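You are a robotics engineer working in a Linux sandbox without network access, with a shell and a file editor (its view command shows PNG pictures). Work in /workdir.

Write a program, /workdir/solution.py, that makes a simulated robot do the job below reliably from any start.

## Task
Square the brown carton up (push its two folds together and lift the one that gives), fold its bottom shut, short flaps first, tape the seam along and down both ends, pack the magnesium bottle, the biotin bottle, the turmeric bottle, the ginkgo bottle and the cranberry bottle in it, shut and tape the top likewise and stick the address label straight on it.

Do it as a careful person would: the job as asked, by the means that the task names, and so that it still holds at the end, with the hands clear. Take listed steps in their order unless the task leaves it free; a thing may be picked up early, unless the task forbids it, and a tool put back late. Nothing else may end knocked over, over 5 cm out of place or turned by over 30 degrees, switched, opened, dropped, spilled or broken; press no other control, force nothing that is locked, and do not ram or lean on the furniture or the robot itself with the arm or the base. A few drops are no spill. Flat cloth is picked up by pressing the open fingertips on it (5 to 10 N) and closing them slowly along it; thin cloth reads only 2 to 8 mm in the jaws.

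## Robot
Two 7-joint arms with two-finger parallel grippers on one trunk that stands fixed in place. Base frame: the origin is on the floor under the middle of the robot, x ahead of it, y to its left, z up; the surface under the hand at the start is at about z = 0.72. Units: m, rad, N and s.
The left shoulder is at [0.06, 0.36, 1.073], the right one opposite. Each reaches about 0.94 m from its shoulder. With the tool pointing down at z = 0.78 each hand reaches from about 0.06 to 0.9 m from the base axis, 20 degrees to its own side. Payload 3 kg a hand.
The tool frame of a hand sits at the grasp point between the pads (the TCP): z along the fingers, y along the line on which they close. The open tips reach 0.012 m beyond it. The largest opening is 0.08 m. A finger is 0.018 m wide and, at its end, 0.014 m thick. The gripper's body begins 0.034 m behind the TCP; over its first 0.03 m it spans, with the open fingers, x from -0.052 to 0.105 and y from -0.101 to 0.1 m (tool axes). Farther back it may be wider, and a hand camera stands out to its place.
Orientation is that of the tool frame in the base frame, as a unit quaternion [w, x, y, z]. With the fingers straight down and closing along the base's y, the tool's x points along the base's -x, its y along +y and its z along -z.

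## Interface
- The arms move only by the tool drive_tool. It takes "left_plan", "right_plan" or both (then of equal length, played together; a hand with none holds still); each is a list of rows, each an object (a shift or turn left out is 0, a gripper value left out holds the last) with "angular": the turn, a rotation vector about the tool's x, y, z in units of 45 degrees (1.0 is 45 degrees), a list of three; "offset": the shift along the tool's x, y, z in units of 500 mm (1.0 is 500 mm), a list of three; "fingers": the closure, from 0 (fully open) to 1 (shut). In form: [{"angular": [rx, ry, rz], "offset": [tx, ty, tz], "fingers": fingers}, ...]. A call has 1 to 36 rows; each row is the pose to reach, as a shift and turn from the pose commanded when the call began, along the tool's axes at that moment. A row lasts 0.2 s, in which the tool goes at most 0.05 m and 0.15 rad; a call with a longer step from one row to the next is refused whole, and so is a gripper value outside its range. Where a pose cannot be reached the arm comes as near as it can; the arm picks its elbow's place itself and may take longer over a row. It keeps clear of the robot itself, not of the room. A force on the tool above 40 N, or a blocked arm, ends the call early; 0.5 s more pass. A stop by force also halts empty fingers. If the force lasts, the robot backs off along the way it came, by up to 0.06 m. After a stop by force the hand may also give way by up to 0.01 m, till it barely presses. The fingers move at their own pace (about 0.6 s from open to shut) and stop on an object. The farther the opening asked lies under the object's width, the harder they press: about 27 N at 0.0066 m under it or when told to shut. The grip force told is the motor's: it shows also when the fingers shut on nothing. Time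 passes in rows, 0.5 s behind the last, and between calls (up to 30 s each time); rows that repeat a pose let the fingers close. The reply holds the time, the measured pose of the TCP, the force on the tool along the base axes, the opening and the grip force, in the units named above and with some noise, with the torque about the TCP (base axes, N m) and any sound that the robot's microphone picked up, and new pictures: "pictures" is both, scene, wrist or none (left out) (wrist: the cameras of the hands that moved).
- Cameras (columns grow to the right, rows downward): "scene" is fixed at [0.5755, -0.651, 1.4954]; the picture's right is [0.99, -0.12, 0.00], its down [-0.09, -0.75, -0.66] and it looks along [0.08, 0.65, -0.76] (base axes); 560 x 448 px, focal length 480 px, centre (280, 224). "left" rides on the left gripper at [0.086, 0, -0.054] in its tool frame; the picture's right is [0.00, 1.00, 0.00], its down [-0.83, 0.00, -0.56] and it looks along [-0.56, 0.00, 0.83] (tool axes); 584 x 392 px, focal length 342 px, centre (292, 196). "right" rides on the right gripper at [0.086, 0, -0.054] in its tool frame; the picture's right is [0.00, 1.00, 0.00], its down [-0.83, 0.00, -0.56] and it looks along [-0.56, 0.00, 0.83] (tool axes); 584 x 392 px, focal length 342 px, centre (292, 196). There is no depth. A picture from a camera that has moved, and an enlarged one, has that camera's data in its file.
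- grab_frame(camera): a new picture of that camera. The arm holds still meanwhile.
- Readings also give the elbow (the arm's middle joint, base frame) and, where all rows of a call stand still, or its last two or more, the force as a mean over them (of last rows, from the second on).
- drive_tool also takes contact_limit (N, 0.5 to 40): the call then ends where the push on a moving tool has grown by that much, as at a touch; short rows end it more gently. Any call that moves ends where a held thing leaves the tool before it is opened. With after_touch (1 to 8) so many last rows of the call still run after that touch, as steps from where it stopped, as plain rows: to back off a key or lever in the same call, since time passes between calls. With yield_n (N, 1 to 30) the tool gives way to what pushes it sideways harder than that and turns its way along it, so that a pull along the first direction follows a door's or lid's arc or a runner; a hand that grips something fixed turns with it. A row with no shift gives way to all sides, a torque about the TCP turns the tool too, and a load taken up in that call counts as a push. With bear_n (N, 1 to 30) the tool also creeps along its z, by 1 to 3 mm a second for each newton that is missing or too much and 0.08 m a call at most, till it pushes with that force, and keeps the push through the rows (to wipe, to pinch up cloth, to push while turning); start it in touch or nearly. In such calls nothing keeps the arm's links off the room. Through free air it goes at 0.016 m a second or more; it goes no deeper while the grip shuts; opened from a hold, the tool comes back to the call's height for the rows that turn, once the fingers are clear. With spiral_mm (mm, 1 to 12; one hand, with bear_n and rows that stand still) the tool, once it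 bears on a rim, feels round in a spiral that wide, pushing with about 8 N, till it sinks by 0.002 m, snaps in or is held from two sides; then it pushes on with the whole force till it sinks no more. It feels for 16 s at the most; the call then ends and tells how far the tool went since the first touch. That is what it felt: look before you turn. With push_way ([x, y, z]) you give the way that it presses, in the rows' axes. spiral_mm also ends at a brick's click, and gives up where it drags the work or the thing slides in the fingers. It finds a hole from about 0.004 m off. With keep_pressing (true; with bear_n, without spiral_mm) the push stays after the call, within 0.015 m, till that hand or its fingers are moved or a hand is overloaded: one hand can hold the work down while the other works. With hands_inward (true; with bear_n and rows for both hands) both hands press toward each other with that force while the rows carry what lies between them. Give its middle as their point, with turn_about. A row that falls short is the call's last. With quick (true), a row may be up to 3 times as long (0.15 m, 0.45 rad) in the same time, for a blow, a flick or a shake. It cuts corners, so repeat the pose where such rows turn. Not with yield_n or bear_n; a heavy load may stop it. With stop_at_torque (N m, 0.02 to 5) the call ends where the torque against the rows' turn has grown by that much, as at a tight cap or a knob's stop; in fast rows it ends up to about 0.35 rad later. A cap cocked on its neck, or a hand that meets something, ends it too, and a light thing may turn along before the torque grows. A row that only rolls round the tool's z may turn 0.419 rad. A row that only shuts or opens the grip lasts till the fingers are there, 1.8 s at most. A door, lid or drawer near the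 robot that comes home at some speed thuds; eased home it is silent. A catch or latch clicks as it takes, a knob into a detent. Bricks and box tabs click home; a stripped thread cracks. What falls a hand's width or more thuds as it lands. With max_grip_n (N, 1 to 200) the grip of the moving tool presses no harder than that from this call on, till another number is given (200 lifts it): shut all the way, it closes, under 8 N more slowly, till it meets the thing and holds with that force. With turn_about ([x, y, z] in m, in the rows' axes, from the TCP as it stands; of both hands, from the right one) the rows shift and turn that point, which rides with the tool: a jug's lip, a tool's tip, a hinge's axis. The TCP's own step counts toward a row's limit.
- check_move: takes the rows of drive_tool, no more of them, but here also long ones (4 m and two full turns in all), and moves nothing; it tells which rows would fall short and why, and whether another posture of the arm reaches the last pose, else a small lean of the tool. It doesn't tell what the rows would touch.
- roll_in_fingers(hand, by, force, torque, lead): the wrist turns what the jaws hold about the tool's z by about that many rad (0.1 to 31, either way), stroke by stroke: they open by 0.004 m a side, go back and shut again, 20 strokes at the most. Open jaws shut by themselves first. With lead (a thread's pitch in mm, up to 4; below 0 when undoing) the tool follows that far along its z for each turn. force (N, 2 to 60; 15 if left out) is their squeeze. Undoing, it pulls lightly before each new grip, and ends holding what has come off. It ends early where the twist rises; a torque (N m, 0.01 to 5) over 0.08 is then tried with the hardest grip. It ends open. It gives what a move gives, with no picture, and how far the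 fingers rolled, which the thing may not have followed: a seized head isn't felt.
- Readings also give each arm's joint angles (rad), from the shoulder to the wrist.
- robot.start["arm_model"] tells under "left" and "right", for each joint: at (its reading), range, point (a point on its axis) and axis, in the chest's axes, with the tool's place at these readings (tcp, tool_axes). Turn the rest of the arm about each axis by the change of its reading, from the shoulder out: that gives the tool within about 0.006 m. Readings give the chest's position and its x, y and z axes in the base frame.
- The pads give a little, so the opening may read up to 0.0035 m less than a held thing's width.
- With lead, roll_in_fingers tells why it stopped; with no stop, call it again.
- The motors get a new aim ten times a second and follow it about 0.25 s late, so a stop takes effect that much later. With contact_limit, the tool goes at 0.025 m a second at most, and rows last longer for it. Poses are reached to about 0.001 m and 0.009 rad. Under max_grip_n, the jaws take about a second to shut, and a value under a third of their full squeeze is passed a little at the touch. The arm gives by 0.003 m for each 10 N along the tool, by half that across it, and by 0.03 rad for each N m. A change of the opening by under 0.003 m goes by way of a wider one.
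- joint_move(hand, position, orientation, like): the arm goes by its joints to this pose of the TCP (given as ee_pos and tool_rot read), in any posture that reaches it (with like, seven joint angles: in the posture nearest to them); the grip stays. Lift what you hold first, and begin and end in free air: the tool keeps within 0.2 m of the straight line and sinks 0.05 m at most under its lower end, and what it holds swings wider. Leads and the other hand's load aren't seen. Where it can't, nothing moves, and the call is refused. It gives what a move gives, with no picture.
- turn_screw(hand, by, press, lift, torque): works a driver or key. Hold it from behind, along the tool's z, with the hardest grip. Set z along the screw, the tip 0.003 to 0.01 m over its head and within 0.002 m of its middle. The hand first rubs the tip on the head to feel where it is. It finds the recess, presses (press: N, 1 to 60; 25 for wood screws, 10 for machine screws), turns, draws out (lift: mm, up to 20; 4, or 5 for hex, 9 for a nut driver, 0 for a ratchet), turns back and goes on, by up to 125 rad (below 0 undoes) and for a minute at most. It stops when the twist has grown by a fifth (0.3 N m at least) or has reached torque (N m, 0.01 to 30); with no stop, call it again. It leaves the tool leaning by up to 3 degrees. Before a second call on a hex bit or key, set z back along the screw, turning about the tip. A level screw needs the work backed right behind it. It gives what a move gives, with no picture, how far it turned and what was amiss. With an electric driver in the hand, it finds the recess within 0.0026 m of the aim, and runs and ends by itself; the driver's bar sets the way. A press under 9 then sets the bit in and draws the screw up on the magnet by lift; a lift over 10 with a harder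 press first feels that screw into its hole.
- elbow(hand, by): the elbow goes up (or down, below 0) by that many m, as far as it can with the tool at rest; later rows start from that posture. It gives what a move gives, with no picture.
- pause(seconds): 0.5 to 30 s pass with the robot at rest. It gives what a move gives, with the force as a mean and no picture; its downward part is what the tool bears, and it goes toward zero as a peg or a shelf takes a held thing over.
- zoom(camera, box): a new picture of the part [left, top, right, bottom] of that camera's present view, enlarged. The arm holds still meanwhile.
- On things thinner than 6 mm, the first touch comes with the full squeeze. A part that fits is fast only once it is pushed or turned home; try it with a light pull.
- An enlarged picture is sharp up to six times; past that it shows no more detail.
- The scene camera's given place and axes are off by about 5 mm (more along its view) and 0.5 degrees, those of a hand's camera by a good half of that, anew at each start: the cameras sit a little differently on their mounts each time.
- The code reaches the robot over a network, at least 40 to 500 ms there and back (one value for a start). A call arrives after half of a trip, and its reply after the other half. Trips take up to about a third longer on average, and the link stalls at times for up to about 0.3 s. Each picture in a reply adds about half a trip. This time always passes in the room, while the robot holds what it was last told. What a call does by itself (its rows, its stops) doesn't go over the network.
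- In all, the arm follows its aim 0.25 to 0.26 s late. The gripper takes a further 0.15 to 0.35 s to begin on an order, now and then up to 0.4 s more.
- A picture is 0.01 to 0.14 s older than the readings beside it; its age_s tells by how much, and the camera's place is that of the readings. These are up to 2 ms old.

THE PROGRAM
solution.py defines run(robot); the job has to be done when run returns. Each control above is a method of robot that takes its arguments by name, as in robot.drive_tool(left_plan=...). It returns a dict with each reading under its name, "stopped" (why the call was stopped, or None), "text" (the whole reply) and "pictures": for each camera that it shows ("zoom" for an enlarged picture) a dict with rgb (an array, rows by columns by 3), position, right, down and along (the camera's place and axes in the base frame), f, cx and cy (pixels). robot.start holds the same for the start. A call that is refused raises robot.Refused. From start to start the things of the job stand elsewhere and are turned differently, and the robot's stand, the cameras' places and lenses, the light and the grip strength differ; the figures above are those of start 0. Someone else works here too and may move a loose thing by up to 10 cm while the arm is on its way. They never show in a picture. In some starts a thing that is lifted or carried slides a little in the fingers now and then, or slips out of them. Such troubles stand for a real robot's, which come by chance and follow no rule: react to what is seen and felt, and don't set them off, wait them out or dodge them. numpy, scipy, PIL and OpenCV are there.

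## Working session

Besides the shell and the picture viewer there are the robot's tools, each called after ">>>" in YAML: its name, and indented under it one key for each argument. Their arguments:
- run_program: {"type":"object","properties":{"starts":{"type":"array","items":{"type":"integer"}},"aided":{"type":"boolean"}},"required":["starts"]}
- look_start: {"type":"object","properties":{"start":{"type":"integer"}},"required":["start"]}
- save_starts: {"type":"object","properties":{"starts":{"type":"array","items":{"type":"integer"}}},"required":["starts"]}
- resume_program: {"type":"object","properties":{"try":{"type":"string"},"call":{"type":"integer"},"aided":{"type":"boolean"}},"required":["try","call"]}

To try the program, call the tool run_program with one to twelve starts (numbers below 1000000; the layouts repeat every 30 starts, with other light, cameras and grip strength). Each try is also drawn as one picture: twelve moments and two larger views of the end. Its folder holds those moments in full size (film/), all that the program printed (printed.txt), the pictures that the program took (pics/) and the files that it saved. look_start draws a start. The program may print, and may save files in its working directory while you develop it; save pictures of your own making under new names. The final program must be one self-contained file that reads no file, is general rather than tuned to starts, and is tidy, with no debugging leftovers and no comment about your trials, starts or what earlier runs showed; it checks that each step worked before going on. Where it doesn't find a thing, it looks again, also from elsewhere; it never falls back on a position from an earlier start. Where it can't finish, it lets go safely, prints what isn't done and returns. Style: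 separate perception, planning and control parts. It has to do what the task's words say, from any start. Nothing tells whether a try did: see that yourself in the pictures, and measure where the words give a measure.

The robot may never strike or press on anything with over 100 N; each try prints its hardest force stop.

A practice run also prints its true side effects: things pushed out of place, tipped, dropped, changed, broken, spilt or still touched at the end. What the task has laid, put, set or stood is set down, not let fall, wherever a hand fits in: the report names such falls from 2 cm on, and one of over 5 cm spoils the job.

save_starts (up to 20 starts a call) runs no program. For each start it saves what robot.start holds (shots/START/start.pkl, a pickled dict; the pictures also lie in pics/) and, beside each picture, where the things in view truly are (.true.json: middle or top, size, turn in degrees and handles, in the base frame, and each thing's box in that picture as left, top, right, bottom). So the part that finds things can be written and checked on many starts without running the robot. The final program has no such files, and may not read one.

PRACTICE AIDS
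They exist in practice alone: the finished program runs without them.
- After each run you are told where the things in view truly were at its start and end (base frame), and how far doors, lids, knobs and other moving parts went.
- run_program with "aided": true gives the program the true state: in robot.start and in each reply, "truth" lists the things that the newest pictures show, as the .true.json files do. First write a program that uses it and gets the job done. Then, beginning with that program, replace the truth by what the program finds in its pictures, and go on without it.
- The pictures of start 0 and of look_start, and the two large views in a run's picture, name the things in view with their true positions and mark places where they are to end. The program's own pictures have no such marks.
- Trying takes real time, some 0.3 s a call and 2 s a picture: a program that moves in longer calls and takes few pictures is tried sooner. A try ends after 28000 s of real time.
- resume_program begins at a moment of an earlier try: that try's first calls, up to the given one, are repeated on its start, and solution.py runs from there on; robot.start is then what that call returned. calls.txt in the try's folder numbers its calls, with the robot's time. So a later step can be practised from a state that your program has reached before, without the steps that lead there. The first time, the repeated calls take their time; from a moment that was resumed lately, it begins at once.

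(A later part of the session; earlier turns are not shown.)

View /tmp/a.png

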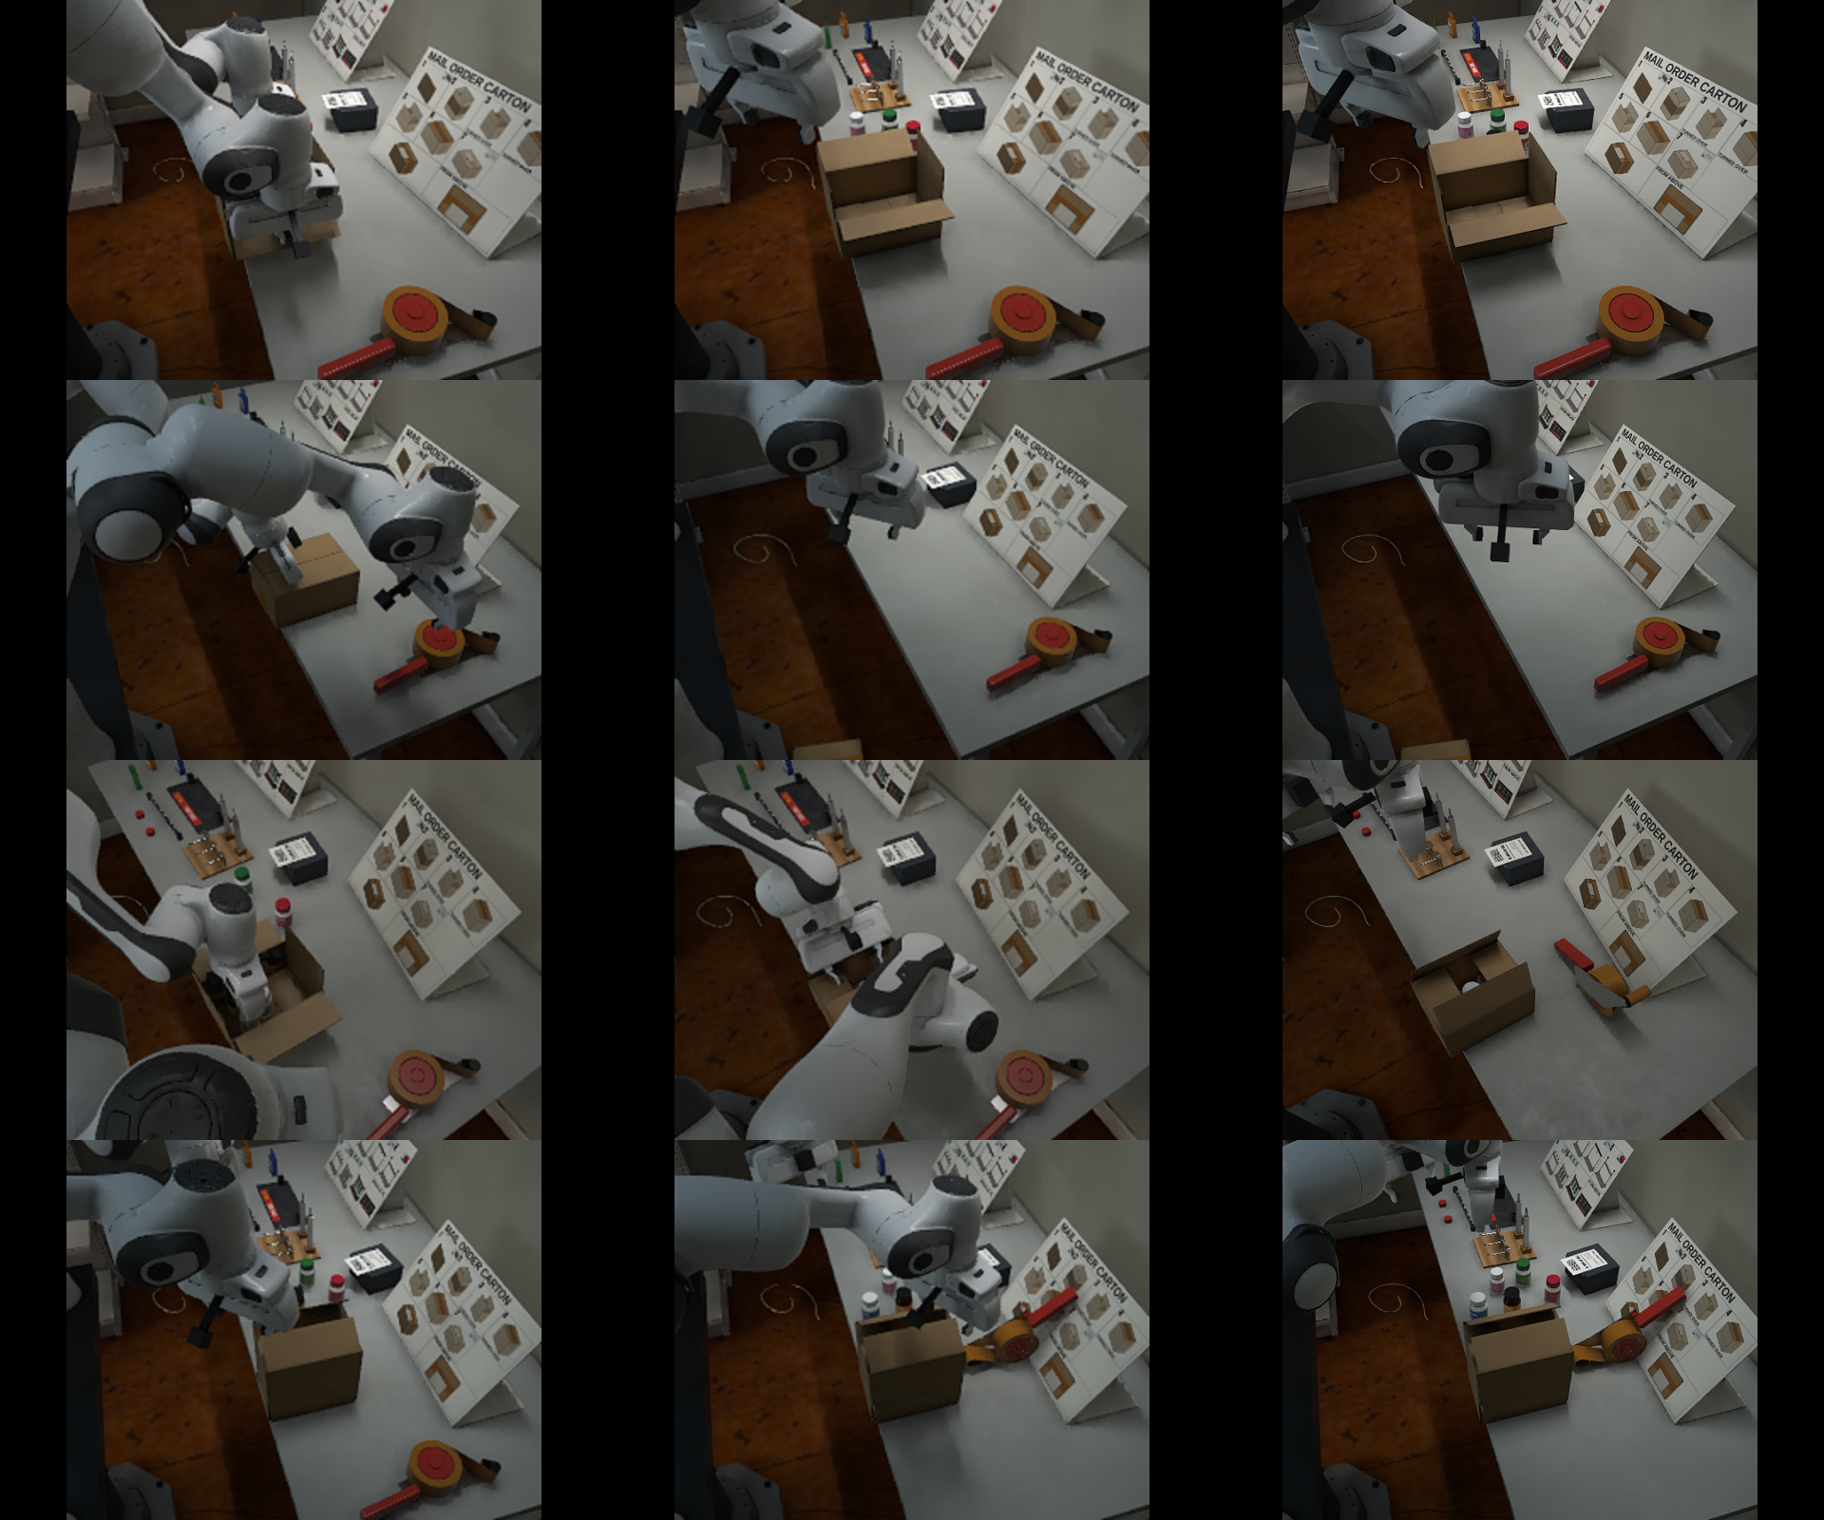

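```bash
cd /workdir; wc -l dev/src/*.py; cat dev/src/40_job.py
```

```text
   106 dev/src/00_base.py
   148 dev/src/10_things.py
   456 dev/src/15_perception.py
   572 dev/src/20_planning.py
   185 dev/src/30_control.py
   947 dev/src/40_job.py
  2414 total
# ========================================================================================= the job


class Job:
    """Looks at the carton, does the step that its state calls for, and looks again to see what came of it."""
    TRIES = 8

    def __init__(self, robot):
        self.arms = Arms(robot)
        self.cameras = {hand: Camera(hand) for hand in HANDS}
        self.carton = None
        self.expected = []
        self.table_edge = self.bare_table = None
        self.bottles = {}
        self.gun = self.gun_home = self.gun_pivot = self.label = None
        self.in_hand = dict.fromkeys(HANDS)
        self.taken_at = None
        self.sealed = set()
        self.lost, self.hemmed_in = {}, set()
        self.packed, self.places_inside, self.fallen_area = {}, list(PLACES_INSIDE), 0.0
        self.label_drawn = self.labelled = False
        self.tries = Counter()

    def run(self):
        self.survey()
        self.work()

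    def work(self):
        while True:
            try:
                self.look()
                step = self.next_step()
                if step is None:
                    return
                stage = step.__name__, self.carton["stance"], len(self.packed)
                self.tries[stage] += 1
                if self.tries[stage] > self.TRIES:
                    raise GiveUp(f"the step '{step.__name__.replace('_', ' ')}' does not succeed")
                step()
            except Trouble as trouble:
                print("Trying again:", trouble)
                self.tries["trouble"] += 1
                if self.tries["trouble"] > 12:
                    raise GiveUp(str(trouble)) from trouble
                self.back_off()

    def next_step(self):
        carton = self.carton
        less, more = sorted((carton["left"], carton["right"]))
        if self.lost:
            return self.fetch_gun if "gun" in self.lost else self.find_slipped_bottle
        if carton["stance"] == LYING:
            if any(in_the_way(place) for place in self.bottles.values()):
                return self.make_room
            opened = carton["corner"] > 12
            if astray(carton, self.spot(), 0.009 + 0.025 * opened, 3 + 2 * opened) or carton["x"] > self.table_edge + 0.094:
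                return self.draw_near
            return self.square_up if opened else self.push_folds
        if carton["stance"] == UPSIDE_DOWN:
            if "bottom" in self.sealed and less > 56:
                return self.tip_over
            if less > 30:
                return self.seal
            if astray(carton, self.spot(), 0.025, 8):
                return self.slide
            return self.fold_bottom_in if more < 38 else self.fold_bottom_shut
        if carton["stance"] == ON_END:
            return self.stand_upright
        if self.labelled:
            return None
        if "top" in self.sealed and less > 56:
            return self.stick_label
        if more < -60 and (self.bottles or carton["far"] < 40) and astray(carton, self.spot(), *SEATED):
            return self.drag
        if len(self.packed) < len(BOTTLES):
            if more > -70:
                return self.slide if not self.packed and more > -20 and astray(carton, self.spot(), 0.012, 5) else self.spread_flaps
            return self.pack
        if min(carton["far"], carton["near"]) > 55:
            return self.seal if less > 30 else self.shut_top
        return self.shut_top if more < -60 else self.spread_flaps

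    def spot(self):
        """Where the carton belongs for the work that is due."""
        carton = self.carton
        if carton["stance"] == LYING:
            return flat_spot(self.table_edge, self.bottles)
        if carton["stance"] == UPRIGHT and max(carton["left"], carton["right"]) < -60:
            bottle = self.next_bottle()
            return packing_spot(self.table_edge, bool(bottle) and self.needs_room(bottle))
        return standing_spot(self.table_edge, self.bottles, carton["stance"], max(carton["left"], carton["right"]) >= 38)

    # ------------------------------------------------------------------------------------- looking

    def view(self, hand):
        hands = {name: self.arms.pose(name).opened(self.arms.gap(name)) for name in HANDS}
        return View(self.arms.picture(hand), self.cameras[hand], hands)

    def view_from(self, hand, pose):
        self.come(hand, pose, "down")
        return self.view(hand)

    def views_from(self, **poses):
        self.arms.move(**poses)
        return [self.view(hand) for hand in poses]

    def views_of(self, hand, place):
        return [self.view_from(hand, pose) for pose in viewpoints(hand, place)]

    def search(self, find, hand, near):
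        """Look for a thing where it is thought to be, then all over the table; a find from afar is checked from nearby."""
        for target in [near] * bool(near) + [{"x": 0.75, "y": y * SIDE[hand]} for y in (0.15, 0.36, -0.05)]:
            found = find(self.views_of(hand, target))
            if found and distance(found, target) > 0.06:
                found = find(self.views_of(hand, found))
            if found:
                return found
        return None

    def seek(self, name, find, hand, near):
        found = self.search(find, hand, near)
        if found is None:
            raise GiveUp(f"the {name} is nowhere to be seen")
        return found

    def survey(self):
        front = self.views_from(left=Pose(vec(0.52, 0.1, 1.08), DOWN, 0.08), right=Pose(vec(0.5, -0.24, 1.08), DOWN, 0.08))
        above = self.views_from(left=Pose(vec(0.7, 0.1, 1.07), pointing(90, 90)),
                                right=Pose(vec(0.7, -0.4, 1.07), pointing(-90, 90)))
        carton = find_flat_carton(front) or find_flat_carton(above)
        if carton is None:
            raise GiveUp("the flat carton is nowhere to be seen")
        self.carton = calibrate(self.cameras, carton, front + above)
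        left = front[:1] + self.views_from(left=Pose(vec(0.7, 0.32, 1.05), pointing(90, 90)))
        self.table_edge = find_table_edge(above + left[1:])
        self.bare_table = bare_table(left)
        self.label = find_label(left, LABEL_ON_FEEDER, FEEDER_YAWS)
        self.gun = self.gun_home = find_gun([front[1], above[1]]) or self.seek("tape gun", find_gun, "right", None)
        for bottle in BOTTLES:
            self.bottles[bottle.name] = self.find_bottle(left, bottle) or self.seek_bottle(bottle, None)

    def seek_bottle(self, bottle, near):
        """If it is not found while the carton's flaps are spread, the carton is drawn aside for a second search."""
        def find(views):
            return self.find_bottle(views, bottle, near)

        aside = packing_spot(self.table_edge, True)
        if max(self.carton["left"], self.carton["right"]) < -60 and astray(self.carton, aside, *SEATED):
            found = self.search(find, "left", near)
            if found:
                return found
            self.drag(aside)
            self.look()
            self.stand_by("right")
        return self.seek(bottle.name + " bottle", find, "left", near)

    def find_bottle(self, views, bottle, near=None):
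        return find_bottle(views, bottle, bottle_floors(self.table_edge, self.label, self.carton), near)

    def look(self):
        """Find the carton anew with both cameras, from a second pair of places if the first leaves doubt."""
        guesses = self.expected + [self.carton]
        self.part_hands()
        for wide in (False, True):
            poses = carton_viewpoints(guesses[0], wide)
            for hand, pose in poses.items():
                self.come(hand, pose, "down")
            if self.recognise([self.view(hand) for hand in HANDS], guesses):
                self.expected = []
                return
        raise Trouble("the carton cannot be made out")

    def recognise(self, views, guesses):
        carton, support = track_carton(views, guesses)
        if support > 0.6:
            standing = carton["stance"] in (UPSIDE_DOWN, UPRIGHT)
            self.carton = half_turned(carton) if standing and abs(wrap(carton["yaw"] + 45)) > 90 else carton
        return support > 0.6

    def glance(self, hand):
        """Bring the carton's state up to date from where this hand is."""
        if not self.recognise([self.view(hand)], self.expected + [self.carton]):
            raise Trouble("the carton cannot be made out")
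        self.expected = []

    def expect(self, **changes):
        self.expected.insert(0, {**self.carton, **changes})

    # -------------------------------------------------------------------------------------- moving

    def come(self, hand, pose, posture):
        """Bring a hand through the free air to a pose, by its joints if it has to turn far."""
        arms = self.arms
        if np.linalg.norm(rotation_between(arms.aim[hand].R, pose.R)) > 0.9:
            arms.rise(HIGH - 0.04, hand)
            arms.repose(hand, within_stretch(hand, pose.at_height(max(pose.p[2], HIGH - 0.04))), posture)
        arms.move(**{hand: [within_stretch(hand, pose.at_height(max(pose.p[2], arms.aim[hand].p[2]))), pose]})

    def stand_by(self, hand):
        """Take a hand out of the other's way, to where its camera sees the carton."""
        self.come(hand, side_viewpoint(hand, self.carton), "down")

    def part_hands(self):
        """Lift the hands, and take each to its own side of the carton."""
        self.arms.rise(HIGH - 0.04, *HANDS)
        lacking = {hand: 0.13 - SIDE[hand] * (pose.p[1] - carton_frame(self.carton).p[1]) for hand, pose in self.arms.aim.items()}
        aside = {hand: self.arms.aim[hand].moved(SIDE[hand] * way * Y) for hand, way in lacking.items() if way > 0.02}
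        if aside:
            self.arms.move(**aside)

    def back_off(self):
        """Put down what is held, which may itself go wrong once, and take the hands up and away."""
        for action in (self.unload, self.unload, self.withdraw):
            for hand in HANDS[::-1]:
                try:
                    action(hand)
                except Trouble as trouble:
                    print("While backing off:", trouble)

    def unload(self, hand):
        """Put what the hand holds back where it came from, or note where the hand has lost it."""
        arms, held = self.arms, self.in_hand[hand]
        if held and arms.gap(hand) < 0.012:
            self.lost[held], self.in_hand[hand] = dict(zip("xy", arms.aim[hand].p)), None
            arms.grip(hand, 0.03)
        elif held == "gun":
            arms.move(right=[arms.aim[hand].moved(0.02 * Z), arms.aim[hand].at_height(1.17)])
            self.put_gun(self.gun)
        elif held:
            self.put_bottle(self.taken_at)

    def withdraw(self, hand):
        arms = self.arms
        here = arms.aim[hand]
        if here.p[2] < HIGH - 0.06:
            if 0.001 < arms.gap(hand) < 0.026:
                arms.grip(hand, arms.gap(hand) + 0.027)
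            arms.move(**{hand: here.moved(-0.06 * here.R[:, 2])}, step=0.02)
            arms.rise(HIGH - 0.04, hand)

    def pinch(self, pose, posture, approach=0.05):
        """Close the left fingers on a flap."""
        self.come("left", pose.moved(-approach * pose.R[:, 2]), posture)
        self.arms.move(left=pose, step=0.02)
        if not 0.001 < self.arms.grip("left", 0.0) < 0.006:
            raise Trouble("the fingers did not catch the flap")

    def let_go_of_flap(self):
        if self.arms.gap("left") < 0.001:
            raise Trouble("the flap has slipped from the fingers")
        self.arms.grip("left", 0.03)
        self.arms.shift("left", 0.07 * Z)

    def carry_by_flap(self, *stations):
        """Bring the pinched carton into one stance and place after the other, and let go of it."""
        grip = carton_frame(self.carton).inverse() @ self.arms.aim["left"]
        for start, goal in zip((self.carton, *stations), stations):
            self.expected.insert(0, goal)
            frames = carry_frames(start, carton_frame(goal), 0.003 * (start["stance"] == goal["stance"]))
            self.arms.move(left=[frame @ grip for frame in frames], step=0.02)
        self.let_go_of_flap()

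    # ---------------------------------------------------------------------------------- squaring up

    def make_room(self):
        self.stand_by("right")
        for _ in range(3):
            for bottle in BOTTLES:
                if in_the_way(self.bottles[bottle.name]):
                    self.move_bottle_aside(bottle)

    def draw_near(self):
        """Drag the lying carton to the table's edge under two fingertips."""
        arms, goal = self.arms, self.spot()
        aside = gun_spot(self.gun, self.carton, goal)
        if astray(self.gun, aside, 0.002, 1):
            self.stand_by("left")
            self.take_gun()
            self.put_gun(aside)
            return
        corner = self.carton["corner"]
        touch = tip_at(vec(0, -WIDTH * cos(corner) * (0.5 if corner < 12 else 1), 2 * CARD + WIDTH * sin(corner)), DOWN, 0.08)
        start = place_of(self.carton) @ touch
        self.stand_by("left")
        self.come("right", start.moved(0.03 * Z), "down")
        arms.move(right=start.moved(0.002 * Z), step=0.01)
        arms.move(right=[arms.aim["right"]] * 5, bear_n=6)
        self.expect(**goal)
        arms.move(right=(place_of(goal) @ touch).at_height(arms.aim["right"].p[2]), step=0.01, swing=0.05, bear_n=6)
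        arms.shift("right", 0.05 * Z)

    def push_folds(self):
        """Push the two folds together, lift the one that gives, and open the carton till it stays partly open."""
        arms, place = self.arms, place_of(self.carton)
        left, right = LENGTH / 2, -LENGTH / 2 - WIDTH
        starts = {"left": place @ left_fold_pose(left + 0.005, 0.0037, 7),
                  "right": place @ right_fold_pose(right - 0.005, 0.009, 10)}
        for hand, pose in starts.items():
            self.come(hand, pose.at_height(0.95), "down")
        arms.move(**{hand: pose.moved(0.02 * Z) for hand, pose in starts.items()})
        trim = arms.settle(**starts)
        across = place.R[:, 1]

        def squeeze(inward, lift=0.0):
            arms.move(left=starts["left"].moved(trim["left"] - inward * across),
                      right=starts["right"].moved(trim["right"] + inward * across + lift * Z))
            return (arms.force("left") - arms.force("right")) @ across / 2, (arms.pose("left").p - arms.pose("right").p) @ across

        for inward in np.arange(0.004, 0.015, 0.0012):
            force, span = squeeze(inward)
            if force > 7:
                break
        else:
            raise Trouble("the fingers did not meet the folds")
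        for more, lift in ((0.0015, 0.01), (0.003, 0.02), (0.005, 0.02), (0.007, 0.02), (0.009, 0.022)):
            if span - squeeze(inward + more, lift)[1] > 0.0027:
< truncated lines 325-681 >
...(), self.bare_table, self.table_edge, place)
        grip = self.sight_bottle(bottle, reaching(place))
        if grip:
            self.take_bottle(bottle, grip, bottle.cap_width)
            self.put_bottle(cap_grip(bottle, spot, grip.R))
            self.bottles[bottle.name] = spot

    def raise_bottle(self, bottle):
        """Stand a fallen bottle up, or lay it where there is room for that. Which end is a pale cap may have to be felt."""
        arms = self.arms
        seen = self.bottles[bottle.name] = self.seek_bottle(bottle, self.bottles[bottle.name])
        if seen["stance"] != LYING:
            return
        for place in (seen, end_for_end(bottle, seen)) if bottle.cap_colour == "pale" else (seen,):
            grips = raising_grips(bottle, place, self.obstacles(bottle, self.carton))
            if grips is None:
                self.shift_fallen_bottle(bottle, place)
                return
            grip, end = grips
            if self.close_on(grip, bottle.cap_width):
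                self.in_hand["left"], self.taken_at = bottle, grip
                arms.move(left=raising_way(grip, end, self.height_over_others(bottle)), step=0.02)
                self.set_bottle_down(end)
                arms.grip("left", bottle.cap_width + 0.022)
                arms.move(left=[arms.aim["left"].moved(vec(0, 0.01, 0.04)), arms.aim["left"].moved(vec(0, 0.05, 0.2))])
                self.bottles[bottle.name] = standing_at(*end.p[:2])
                return

    def shift_fallen_bottle(self, bottle, place):
        way = self.way_to_shift(bottle, place, self.carton)
        if way is None:
            self.hemmed_in.add(bottle)
            raise Trouble(f"there is no room to take the {bottle.name} bottle")
        grip, goal, end = way
        self.take_bottle(bottle, grip, bottle.width)
        height = self.height_over_others(bottle)
        poses = grip, grip._replace(p=end.p), Pose(end.p, half_turn("left", grip.R, end.R))
        self.arms.move(left=[pose.at_height(height) for pose in poses], step=0.035)
        self.put_bottle(end, height)
        self.bottles[bottle.name] = goal

    def next_bottle(self):
        """The bottle whose turn it is; a fallen one waits while there is no room to stand it up."""
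        carton = {**self.carton, **packing_spot(self.table_edge, True)}

        def blocked(bottle):
            place = self.bottles[bottle.name]
            if place["stance"] != LYING or bottle in self.hemmed_in:
                return place["stance"] == LYING
            return not (raising_grips(bottle, place, self.obstacles(bottle, carton)) or self.way_to_shift(bottle, place, carton))

        return min((bottle for bottle in BOTTLES if bottle.name in self.bottles), key=blocked, default=None)

    def needs_room(self, bottle):
        """Whether the carton has to stand aside for the hand to get at this bottle."""
        place, spot = self.bottles[bottle.name], packing_spot(self.table_edge)
        near = by_the_flap(place, spot if astray(self.carton, spot, *SEATED) else self.carton)
        return place["floor"] == TABLE and (place["stance"] == LYING or near)

    def drag(self, goal=None):
        """Draw the open carton over the table to its spot, with the fingertips of both hands on its long rims."""
        arms, rim, goal = self.arms, rim_frame(self.carton), {**self.carton, **(goal or self.spot())}
        holds = {hand: rim @ rim_hold(hand) for hand in HANDS}
        for hand, hold in holds.items():
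            self.come(hand, hold.moved(vec(0, 0.1 * SIDE[hand], 0.1)), "from the side")
        arms.move(**{hand: [hold.moved(0.06 * Z), hold.moved(0.006 * Z)] for hand, hold in holds.items()})
        for hand, hold in holds.items():
            if not arms.move(**{hand: hold.moved(-0.02 * Z)}, step=0.005, contact_limit=3):
                raise Trouble("the fingers did not meet the carton's rim")
        bearing = {"bear_n": 6, "push_way": (-Z @ holds["left"].R).tolist()}
        arms.move(**{hand: [arms.aim[hand]] * 4 for hand in HANDS}, **bearing)
        self.expect(**goal)
        arms.move(**{hand: rim_frame(goal) @ rim.inverse() @ arms.aim[hand] for hand in HANDS}, step=0.006, swing=0.025, **bearing)
        arms.move(**{hand: [arms.aim[hand].moved(vec(0, out * SIDE[hand], up)) for out, up in ((0, 0.03), (0.08, 0.14))]
                     for hand in HANDS})

    def pack(self):
        """Pack the bottles in turn, for as long as the carton stands where it should; an awkward one is set right first."""
        self.stand_by("right")
        for _ in range(2 * len(BOTTLES)):
            bottle = self.next_bottle()
            if bottle is None or astray(self.carton, self.spot(), *SEATED):
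                return
            place = self.bottles[bottle.name]
            if place["stance"] == LYING or out_of_reach(place) or self.needs_room(bottle):
                self.move_bottle_aside(bottle)
            else:
                self.pack_bottle(bottle)

    def pack_bottle(self, bottle):
        arms = self.arms
        yaw, held = packing_hand(self.places_inside[0][0])
        grip = self.sight_bottle(bottle, turn(Z, packing_turn(self.bottles[bottle.name], yaw)) @ held)
        if grip is None:
            return
        self.take_bottle(bottle, grip, bottle.cap_width)
        self.glance("right")
        for _ in range(len(self.places_inside)):
            pose, here = packing_pose(bottle, self.carton, *self.places_inside[0]), arms.aim["left"].at_height(CARRY_HEIGHT)
            if np.linalg.norm(rotation_between(here.R, pose.R)) > 1:
                turning = [Pose(vec(0.72, 0.13, CARRY_HEIGHT), R) for R in (half_turn("left", here.R, pose.R), pose.R)]
                arms.move(left=[here, *turning], swing=0.15)
            if self.is_free(pose):
                break
            self.places_inside.append(self.places_inside.pop(0))
        else:
            raise Trouble(f"there is no room in the carton for the {bottle.name} bottle")
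        self.set_bottle_down(pose)
        self.count_packed(bottle, self.places_inside[0])
        arms.move(left=[arms.aim["left"].at_height(CARRY_HEIGHT), arms.aim["left"]._replace(p=vec(0.66, 0.1, CARRY_HEIGHT))])

    def is_free(self, pose):
        """Lower the held bottle nearly to its place in the carton; by feel, if another has fallen in."""
        arms, jumbled = self.arms, None in self.packed.values()
        way = [arms.aim["left"].at_height(CARRY_HEIGHT), pose.at_height(CARRY_HEIGHT)]
        arms.move(left=way + [pose.moved((0.1 if jumbled else 0.012) * Z)], step=0.035)
        return not (jumbled and arms.move(left=pose.moved(0.008 * Z), step=0.005, contact_limit=4))

    def count_packed(self, bottle, place):
        """Note the bottle's place in the carton, which is not known of one that fell in."""
        self.packed[bottle.name] = place
        del self.bottles[bottle.name], self.places_inside[0]

    def find_slipped_bottle(self):
        """A bottle that fell into the carton is packed; one that fell beside it may have knocked others over."""
        bottle, near = next(iter(self.lost.items()))
        if self.carton["stance"] == UPRIGHT and self.more_inside():
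            self.count_packed(bottle, None)
        else:
            self.stand_by("right")
            self.bottles[bottle.name] = self.seek_bottle(bottle, near)
            views = self.views_of("left", {"x": 0.72, "y": 0.17})
            for other, believed in self.others(bottle).items():
                self.bottles[other.name] = self.find_bottle(views, other, believed) or believed
        del self.lost[bottle]

    def more_inside(self):
        """Whether the carton holds more than it is known to."""
        self.stand_by("left")
        views = [self.view_from("right", pose) for pose in inside_viewpoints(self.carton)]
        floor = place_of(self.carton)
        known = [solid for bottle in BOTTLES if self.packed.get(bottle.name)
                 for solid in bottle.shape(standing_at(*floor.point((*self.packed[bottle.name], 0))[:2], CARTON_FLOOR))]
        before, self.fallen_area = self.fallen_area, area_inside(views, self.carton, known)
        return self.fallen_area > before + 0.0003

    # ------------------------------------------------------------------------------------- the top

    def shut_top(self):
        """Fold the short flaps down and the long ones over them; one hand always presses, so the carton stays put."""
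        arms, carton, rim = self.arms, self.carton, rim_frame(self.carton)

        def bring_over(hand, x, gap):
            way = [rim @ long_flap_lift(hand, angle, x, gap) for angle in np.linspace(carton[hand] - 12, 86, 20)]
            outside = way[0].moved(0.038 * SIDE[hand] * rim.R[:, 1])
            arms.move(**{hand: [arms.aim[hand].moved(vec(0, 0.03 * SIDE[hand], 0.04)), outside.moved(0.07 * Z), outside, way[0]]})
            arms.move(**{hand: way}, step=0.01)

        def fold_short(hand, end, gap, radius):
            way = [rim @ short_flap_push(hand, end, angle, gap, radius) for angle in np.linspace(-15, 92, 13)]
            arms.move(**{hand: [arms.aim[hand].at_height(way[0].p[2] + 0.05), way[0].moved(0.05 * Z), way[0]]})
            arms.move(**{hand: way}, step=0.008)
            arms.press(hand, 14)

        for hand in HANDS:
            self.come(hand, rim @ Pose(vec(0, 0.17 * SIDE[hand], 0.12), from_side(hand, 40), 0.0), "from the side")
        self.expect(far=88.0, near=88.0, right=45.0, left=13.0)
        if min(carton["far"], carton["near"]) <= 55:
            hold = rim @ tip_at(vec(-0.02, 0.066, 0), from_side("left", 40), 0.04, -1)
            arms.lean_on("left", [hold.moved(0.05 * Z), hold], 14)
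            fold_short("right", 1, 0.0, 0.05)
            fold_short("left", -1, 0.08, 0.066)
        bring_over("right", 0.085, 0.0)
        arms.press("right", 14)
        if carton["left"] < 0:
            bring_over("left", -0.03, 0.06)
            arms.move(left=[rim @ long_flap_lift("left", angle, -0.03, 0.06) for angle in (75, 55, 35, 15, -5)], step=0.015)
        way = [rim @ seam_sweep(angle) for angle in np.linspace(-10, 86, 11)]
        arms.move(left=[arms.aim["left"].moved(vec(-0.02, 0.03, 0.07)), Pose(way[0].p + vec(-0.02, 0.04, 0.09), pointing(-120, 60)),
                        way[0].moved(0.06 * Z), way[0]])
        arms.move(left=way, step=0.01)
        arms.press("left", 20)
        arms.move(right=[arms.aim["right"].moved(vec(0, -0.04, 0.05)), arms.aim["right"]._replace(p=vec(0.64, -0.38, HIGH - 0.04))])
        self.expected = []
        self.tape()

    def label_on_lid(self):
        """Look at the carton from the right, and find the label on its lid."""
        self.stand_by("right")
        views = [self.view("right")]
        if not self.recognise(views, [self.carton]):
            raise Trouble("the carton cannot be made out")
        return find_label(views, lid_frame(self.carton).p[2], self.carton["yaw"] + np.arange(-88, 90, 4), self.carton)

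    def stick_label(self):
        label = self.label_on_lid()
        if label is None:
            self.take_label()
            self.lay_label()
            self.stand_by("left")
            label = self.label_on_lid()
            if label is None:
                raise Trouble("the label is not on the lid")
        self.press_label(label)
        label = self.label_on_lid()
        if label is None:
            raise Trouble("the label has not stayed on the lid")
        if abs(wrap(label["yaw"] - self.carton["yaw"], 90)) > 8:
            raise GiveUp("the label sticks askew")
        self.labelled = True

    def take_label(self):
        """Pinch the label's free end and draw it off the feeder; once drawn, it clings to a finger till it is pinned."""
        arms = self.arms
        label = self.search(lambda views: find_label(views, LABEL_ON_FEEDER, FEEDER_YAWS, self.label), "left", self.label)
        if label is None:
            if self.label_drawn:
                return
            raise GiveUp("the label is nowhere to be seen")
        self.label, self.label_drawn = label, True
        pinch, feeder = label_pinch(self.label), place_of(self.label)
        self.come("left", pinch.moved(-0.07 * pinch.R[:, 2]), "forward")
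        arms.move(left=pinch, step=0.02)
        arms.grip("left", 0.0)
        arms.move(left=[pinch.opened(None).moved(feeder.R @ vec(-back, 0, up))
                        for back, up in ((0.02, 0.005), (0.06, 0.015), (0.11, 0.03), (0.14, 0.08))], step=0.01)
        arms.move(left=arms.aim["left"].at_height(0.99), step=0.03)

    def lay_label(self):
        """Lay the label on the lid, and pin it with the right fingertips while the left ones come away from its glue."""
        arms = self.arms
        self.glance("right")
        lid = lid_frame(self.carton)
        way, pin = within(lid, [label_lay(*angles) for angles in LABEL_LAY]), lid @ LABEL_PIN
        self.come("left", way[0].at_height(0.99).opened(0.0), "forward")
        arms.move(left=way[0].moved(0.03 * Z))
        self.come("right", pin.moved(vec(0.04, -0.22, 0.15)), "down")
        arms.move(left=way, step=0.01)
        arms.lean_on("right", [pin.moved(vec(0.04, 0, 0.06)), pin], 10)
        arms.grip("left", 0.012)
        arms.shift("left", lid.R @ vec(-0.05, 0, 0.005), step=0.005)
        arms.shift("right", vec(0.03, -0.1, 0.15))
        arms.shift("left", lid.R @ vec(-0.03, 0, 0.15))

    def press_label(self, label):
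        """Dab the label down all over with the right fingertips."""
        arms = self.arms
        dabs = [place_of(label, label["z"]) @ tip_at(vec(x, y, 0), DOWN, 0.0) for x in (0, 0.038, -0.038) for y in (-0.018, 0.018)]
        self.stand_by("left")
        self.come("right", dabs[0].moved(0.02 * Z), "down")
        for dab in dabs:
            arms.move(right=[arms.aim["right"].at_height(dab.p[2] + 0.012), dab.moved(0.012 * Z)], step=0.02)
            if not arms.move(right=dab.moved(-0.006 * Z), step=0.003, contact_limit=3):
                raise Trouble("the fingers did not meet the lid")
            arms.move(right=[arms.aim["right"]] * 5, bear_n=8)
        arms.shift("right", 0.1 * Z)

    def undone(self):
        """The parts of the job that are not known to be done."""
        parts = [("squaring the carton", self.carton is not None and self.carton["stance"] != LYING),
                 ("shutting and taping the bottom", "bottom" in self.sealed),
                 *((f"packing the {bottle.name} bottle", bottle.name in self.packed) for bottle in BOTTLES),
                 ("shutting and taping the top", "top" in self.sealed), ("sticking the label on", self.labelled)]
        return [name for name, done in parts if not done]


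def run(robot):
    job = Job(robot)
    try:
        job.run()
    except (GiveUp, Trouble) as reason:
        print("Giving up:", reason)
        job.back_off()
    undone = job.undone()
    print("Not done: " + "; ".join(undone) if undone else "The carton is packed, taped and labelled.")
```

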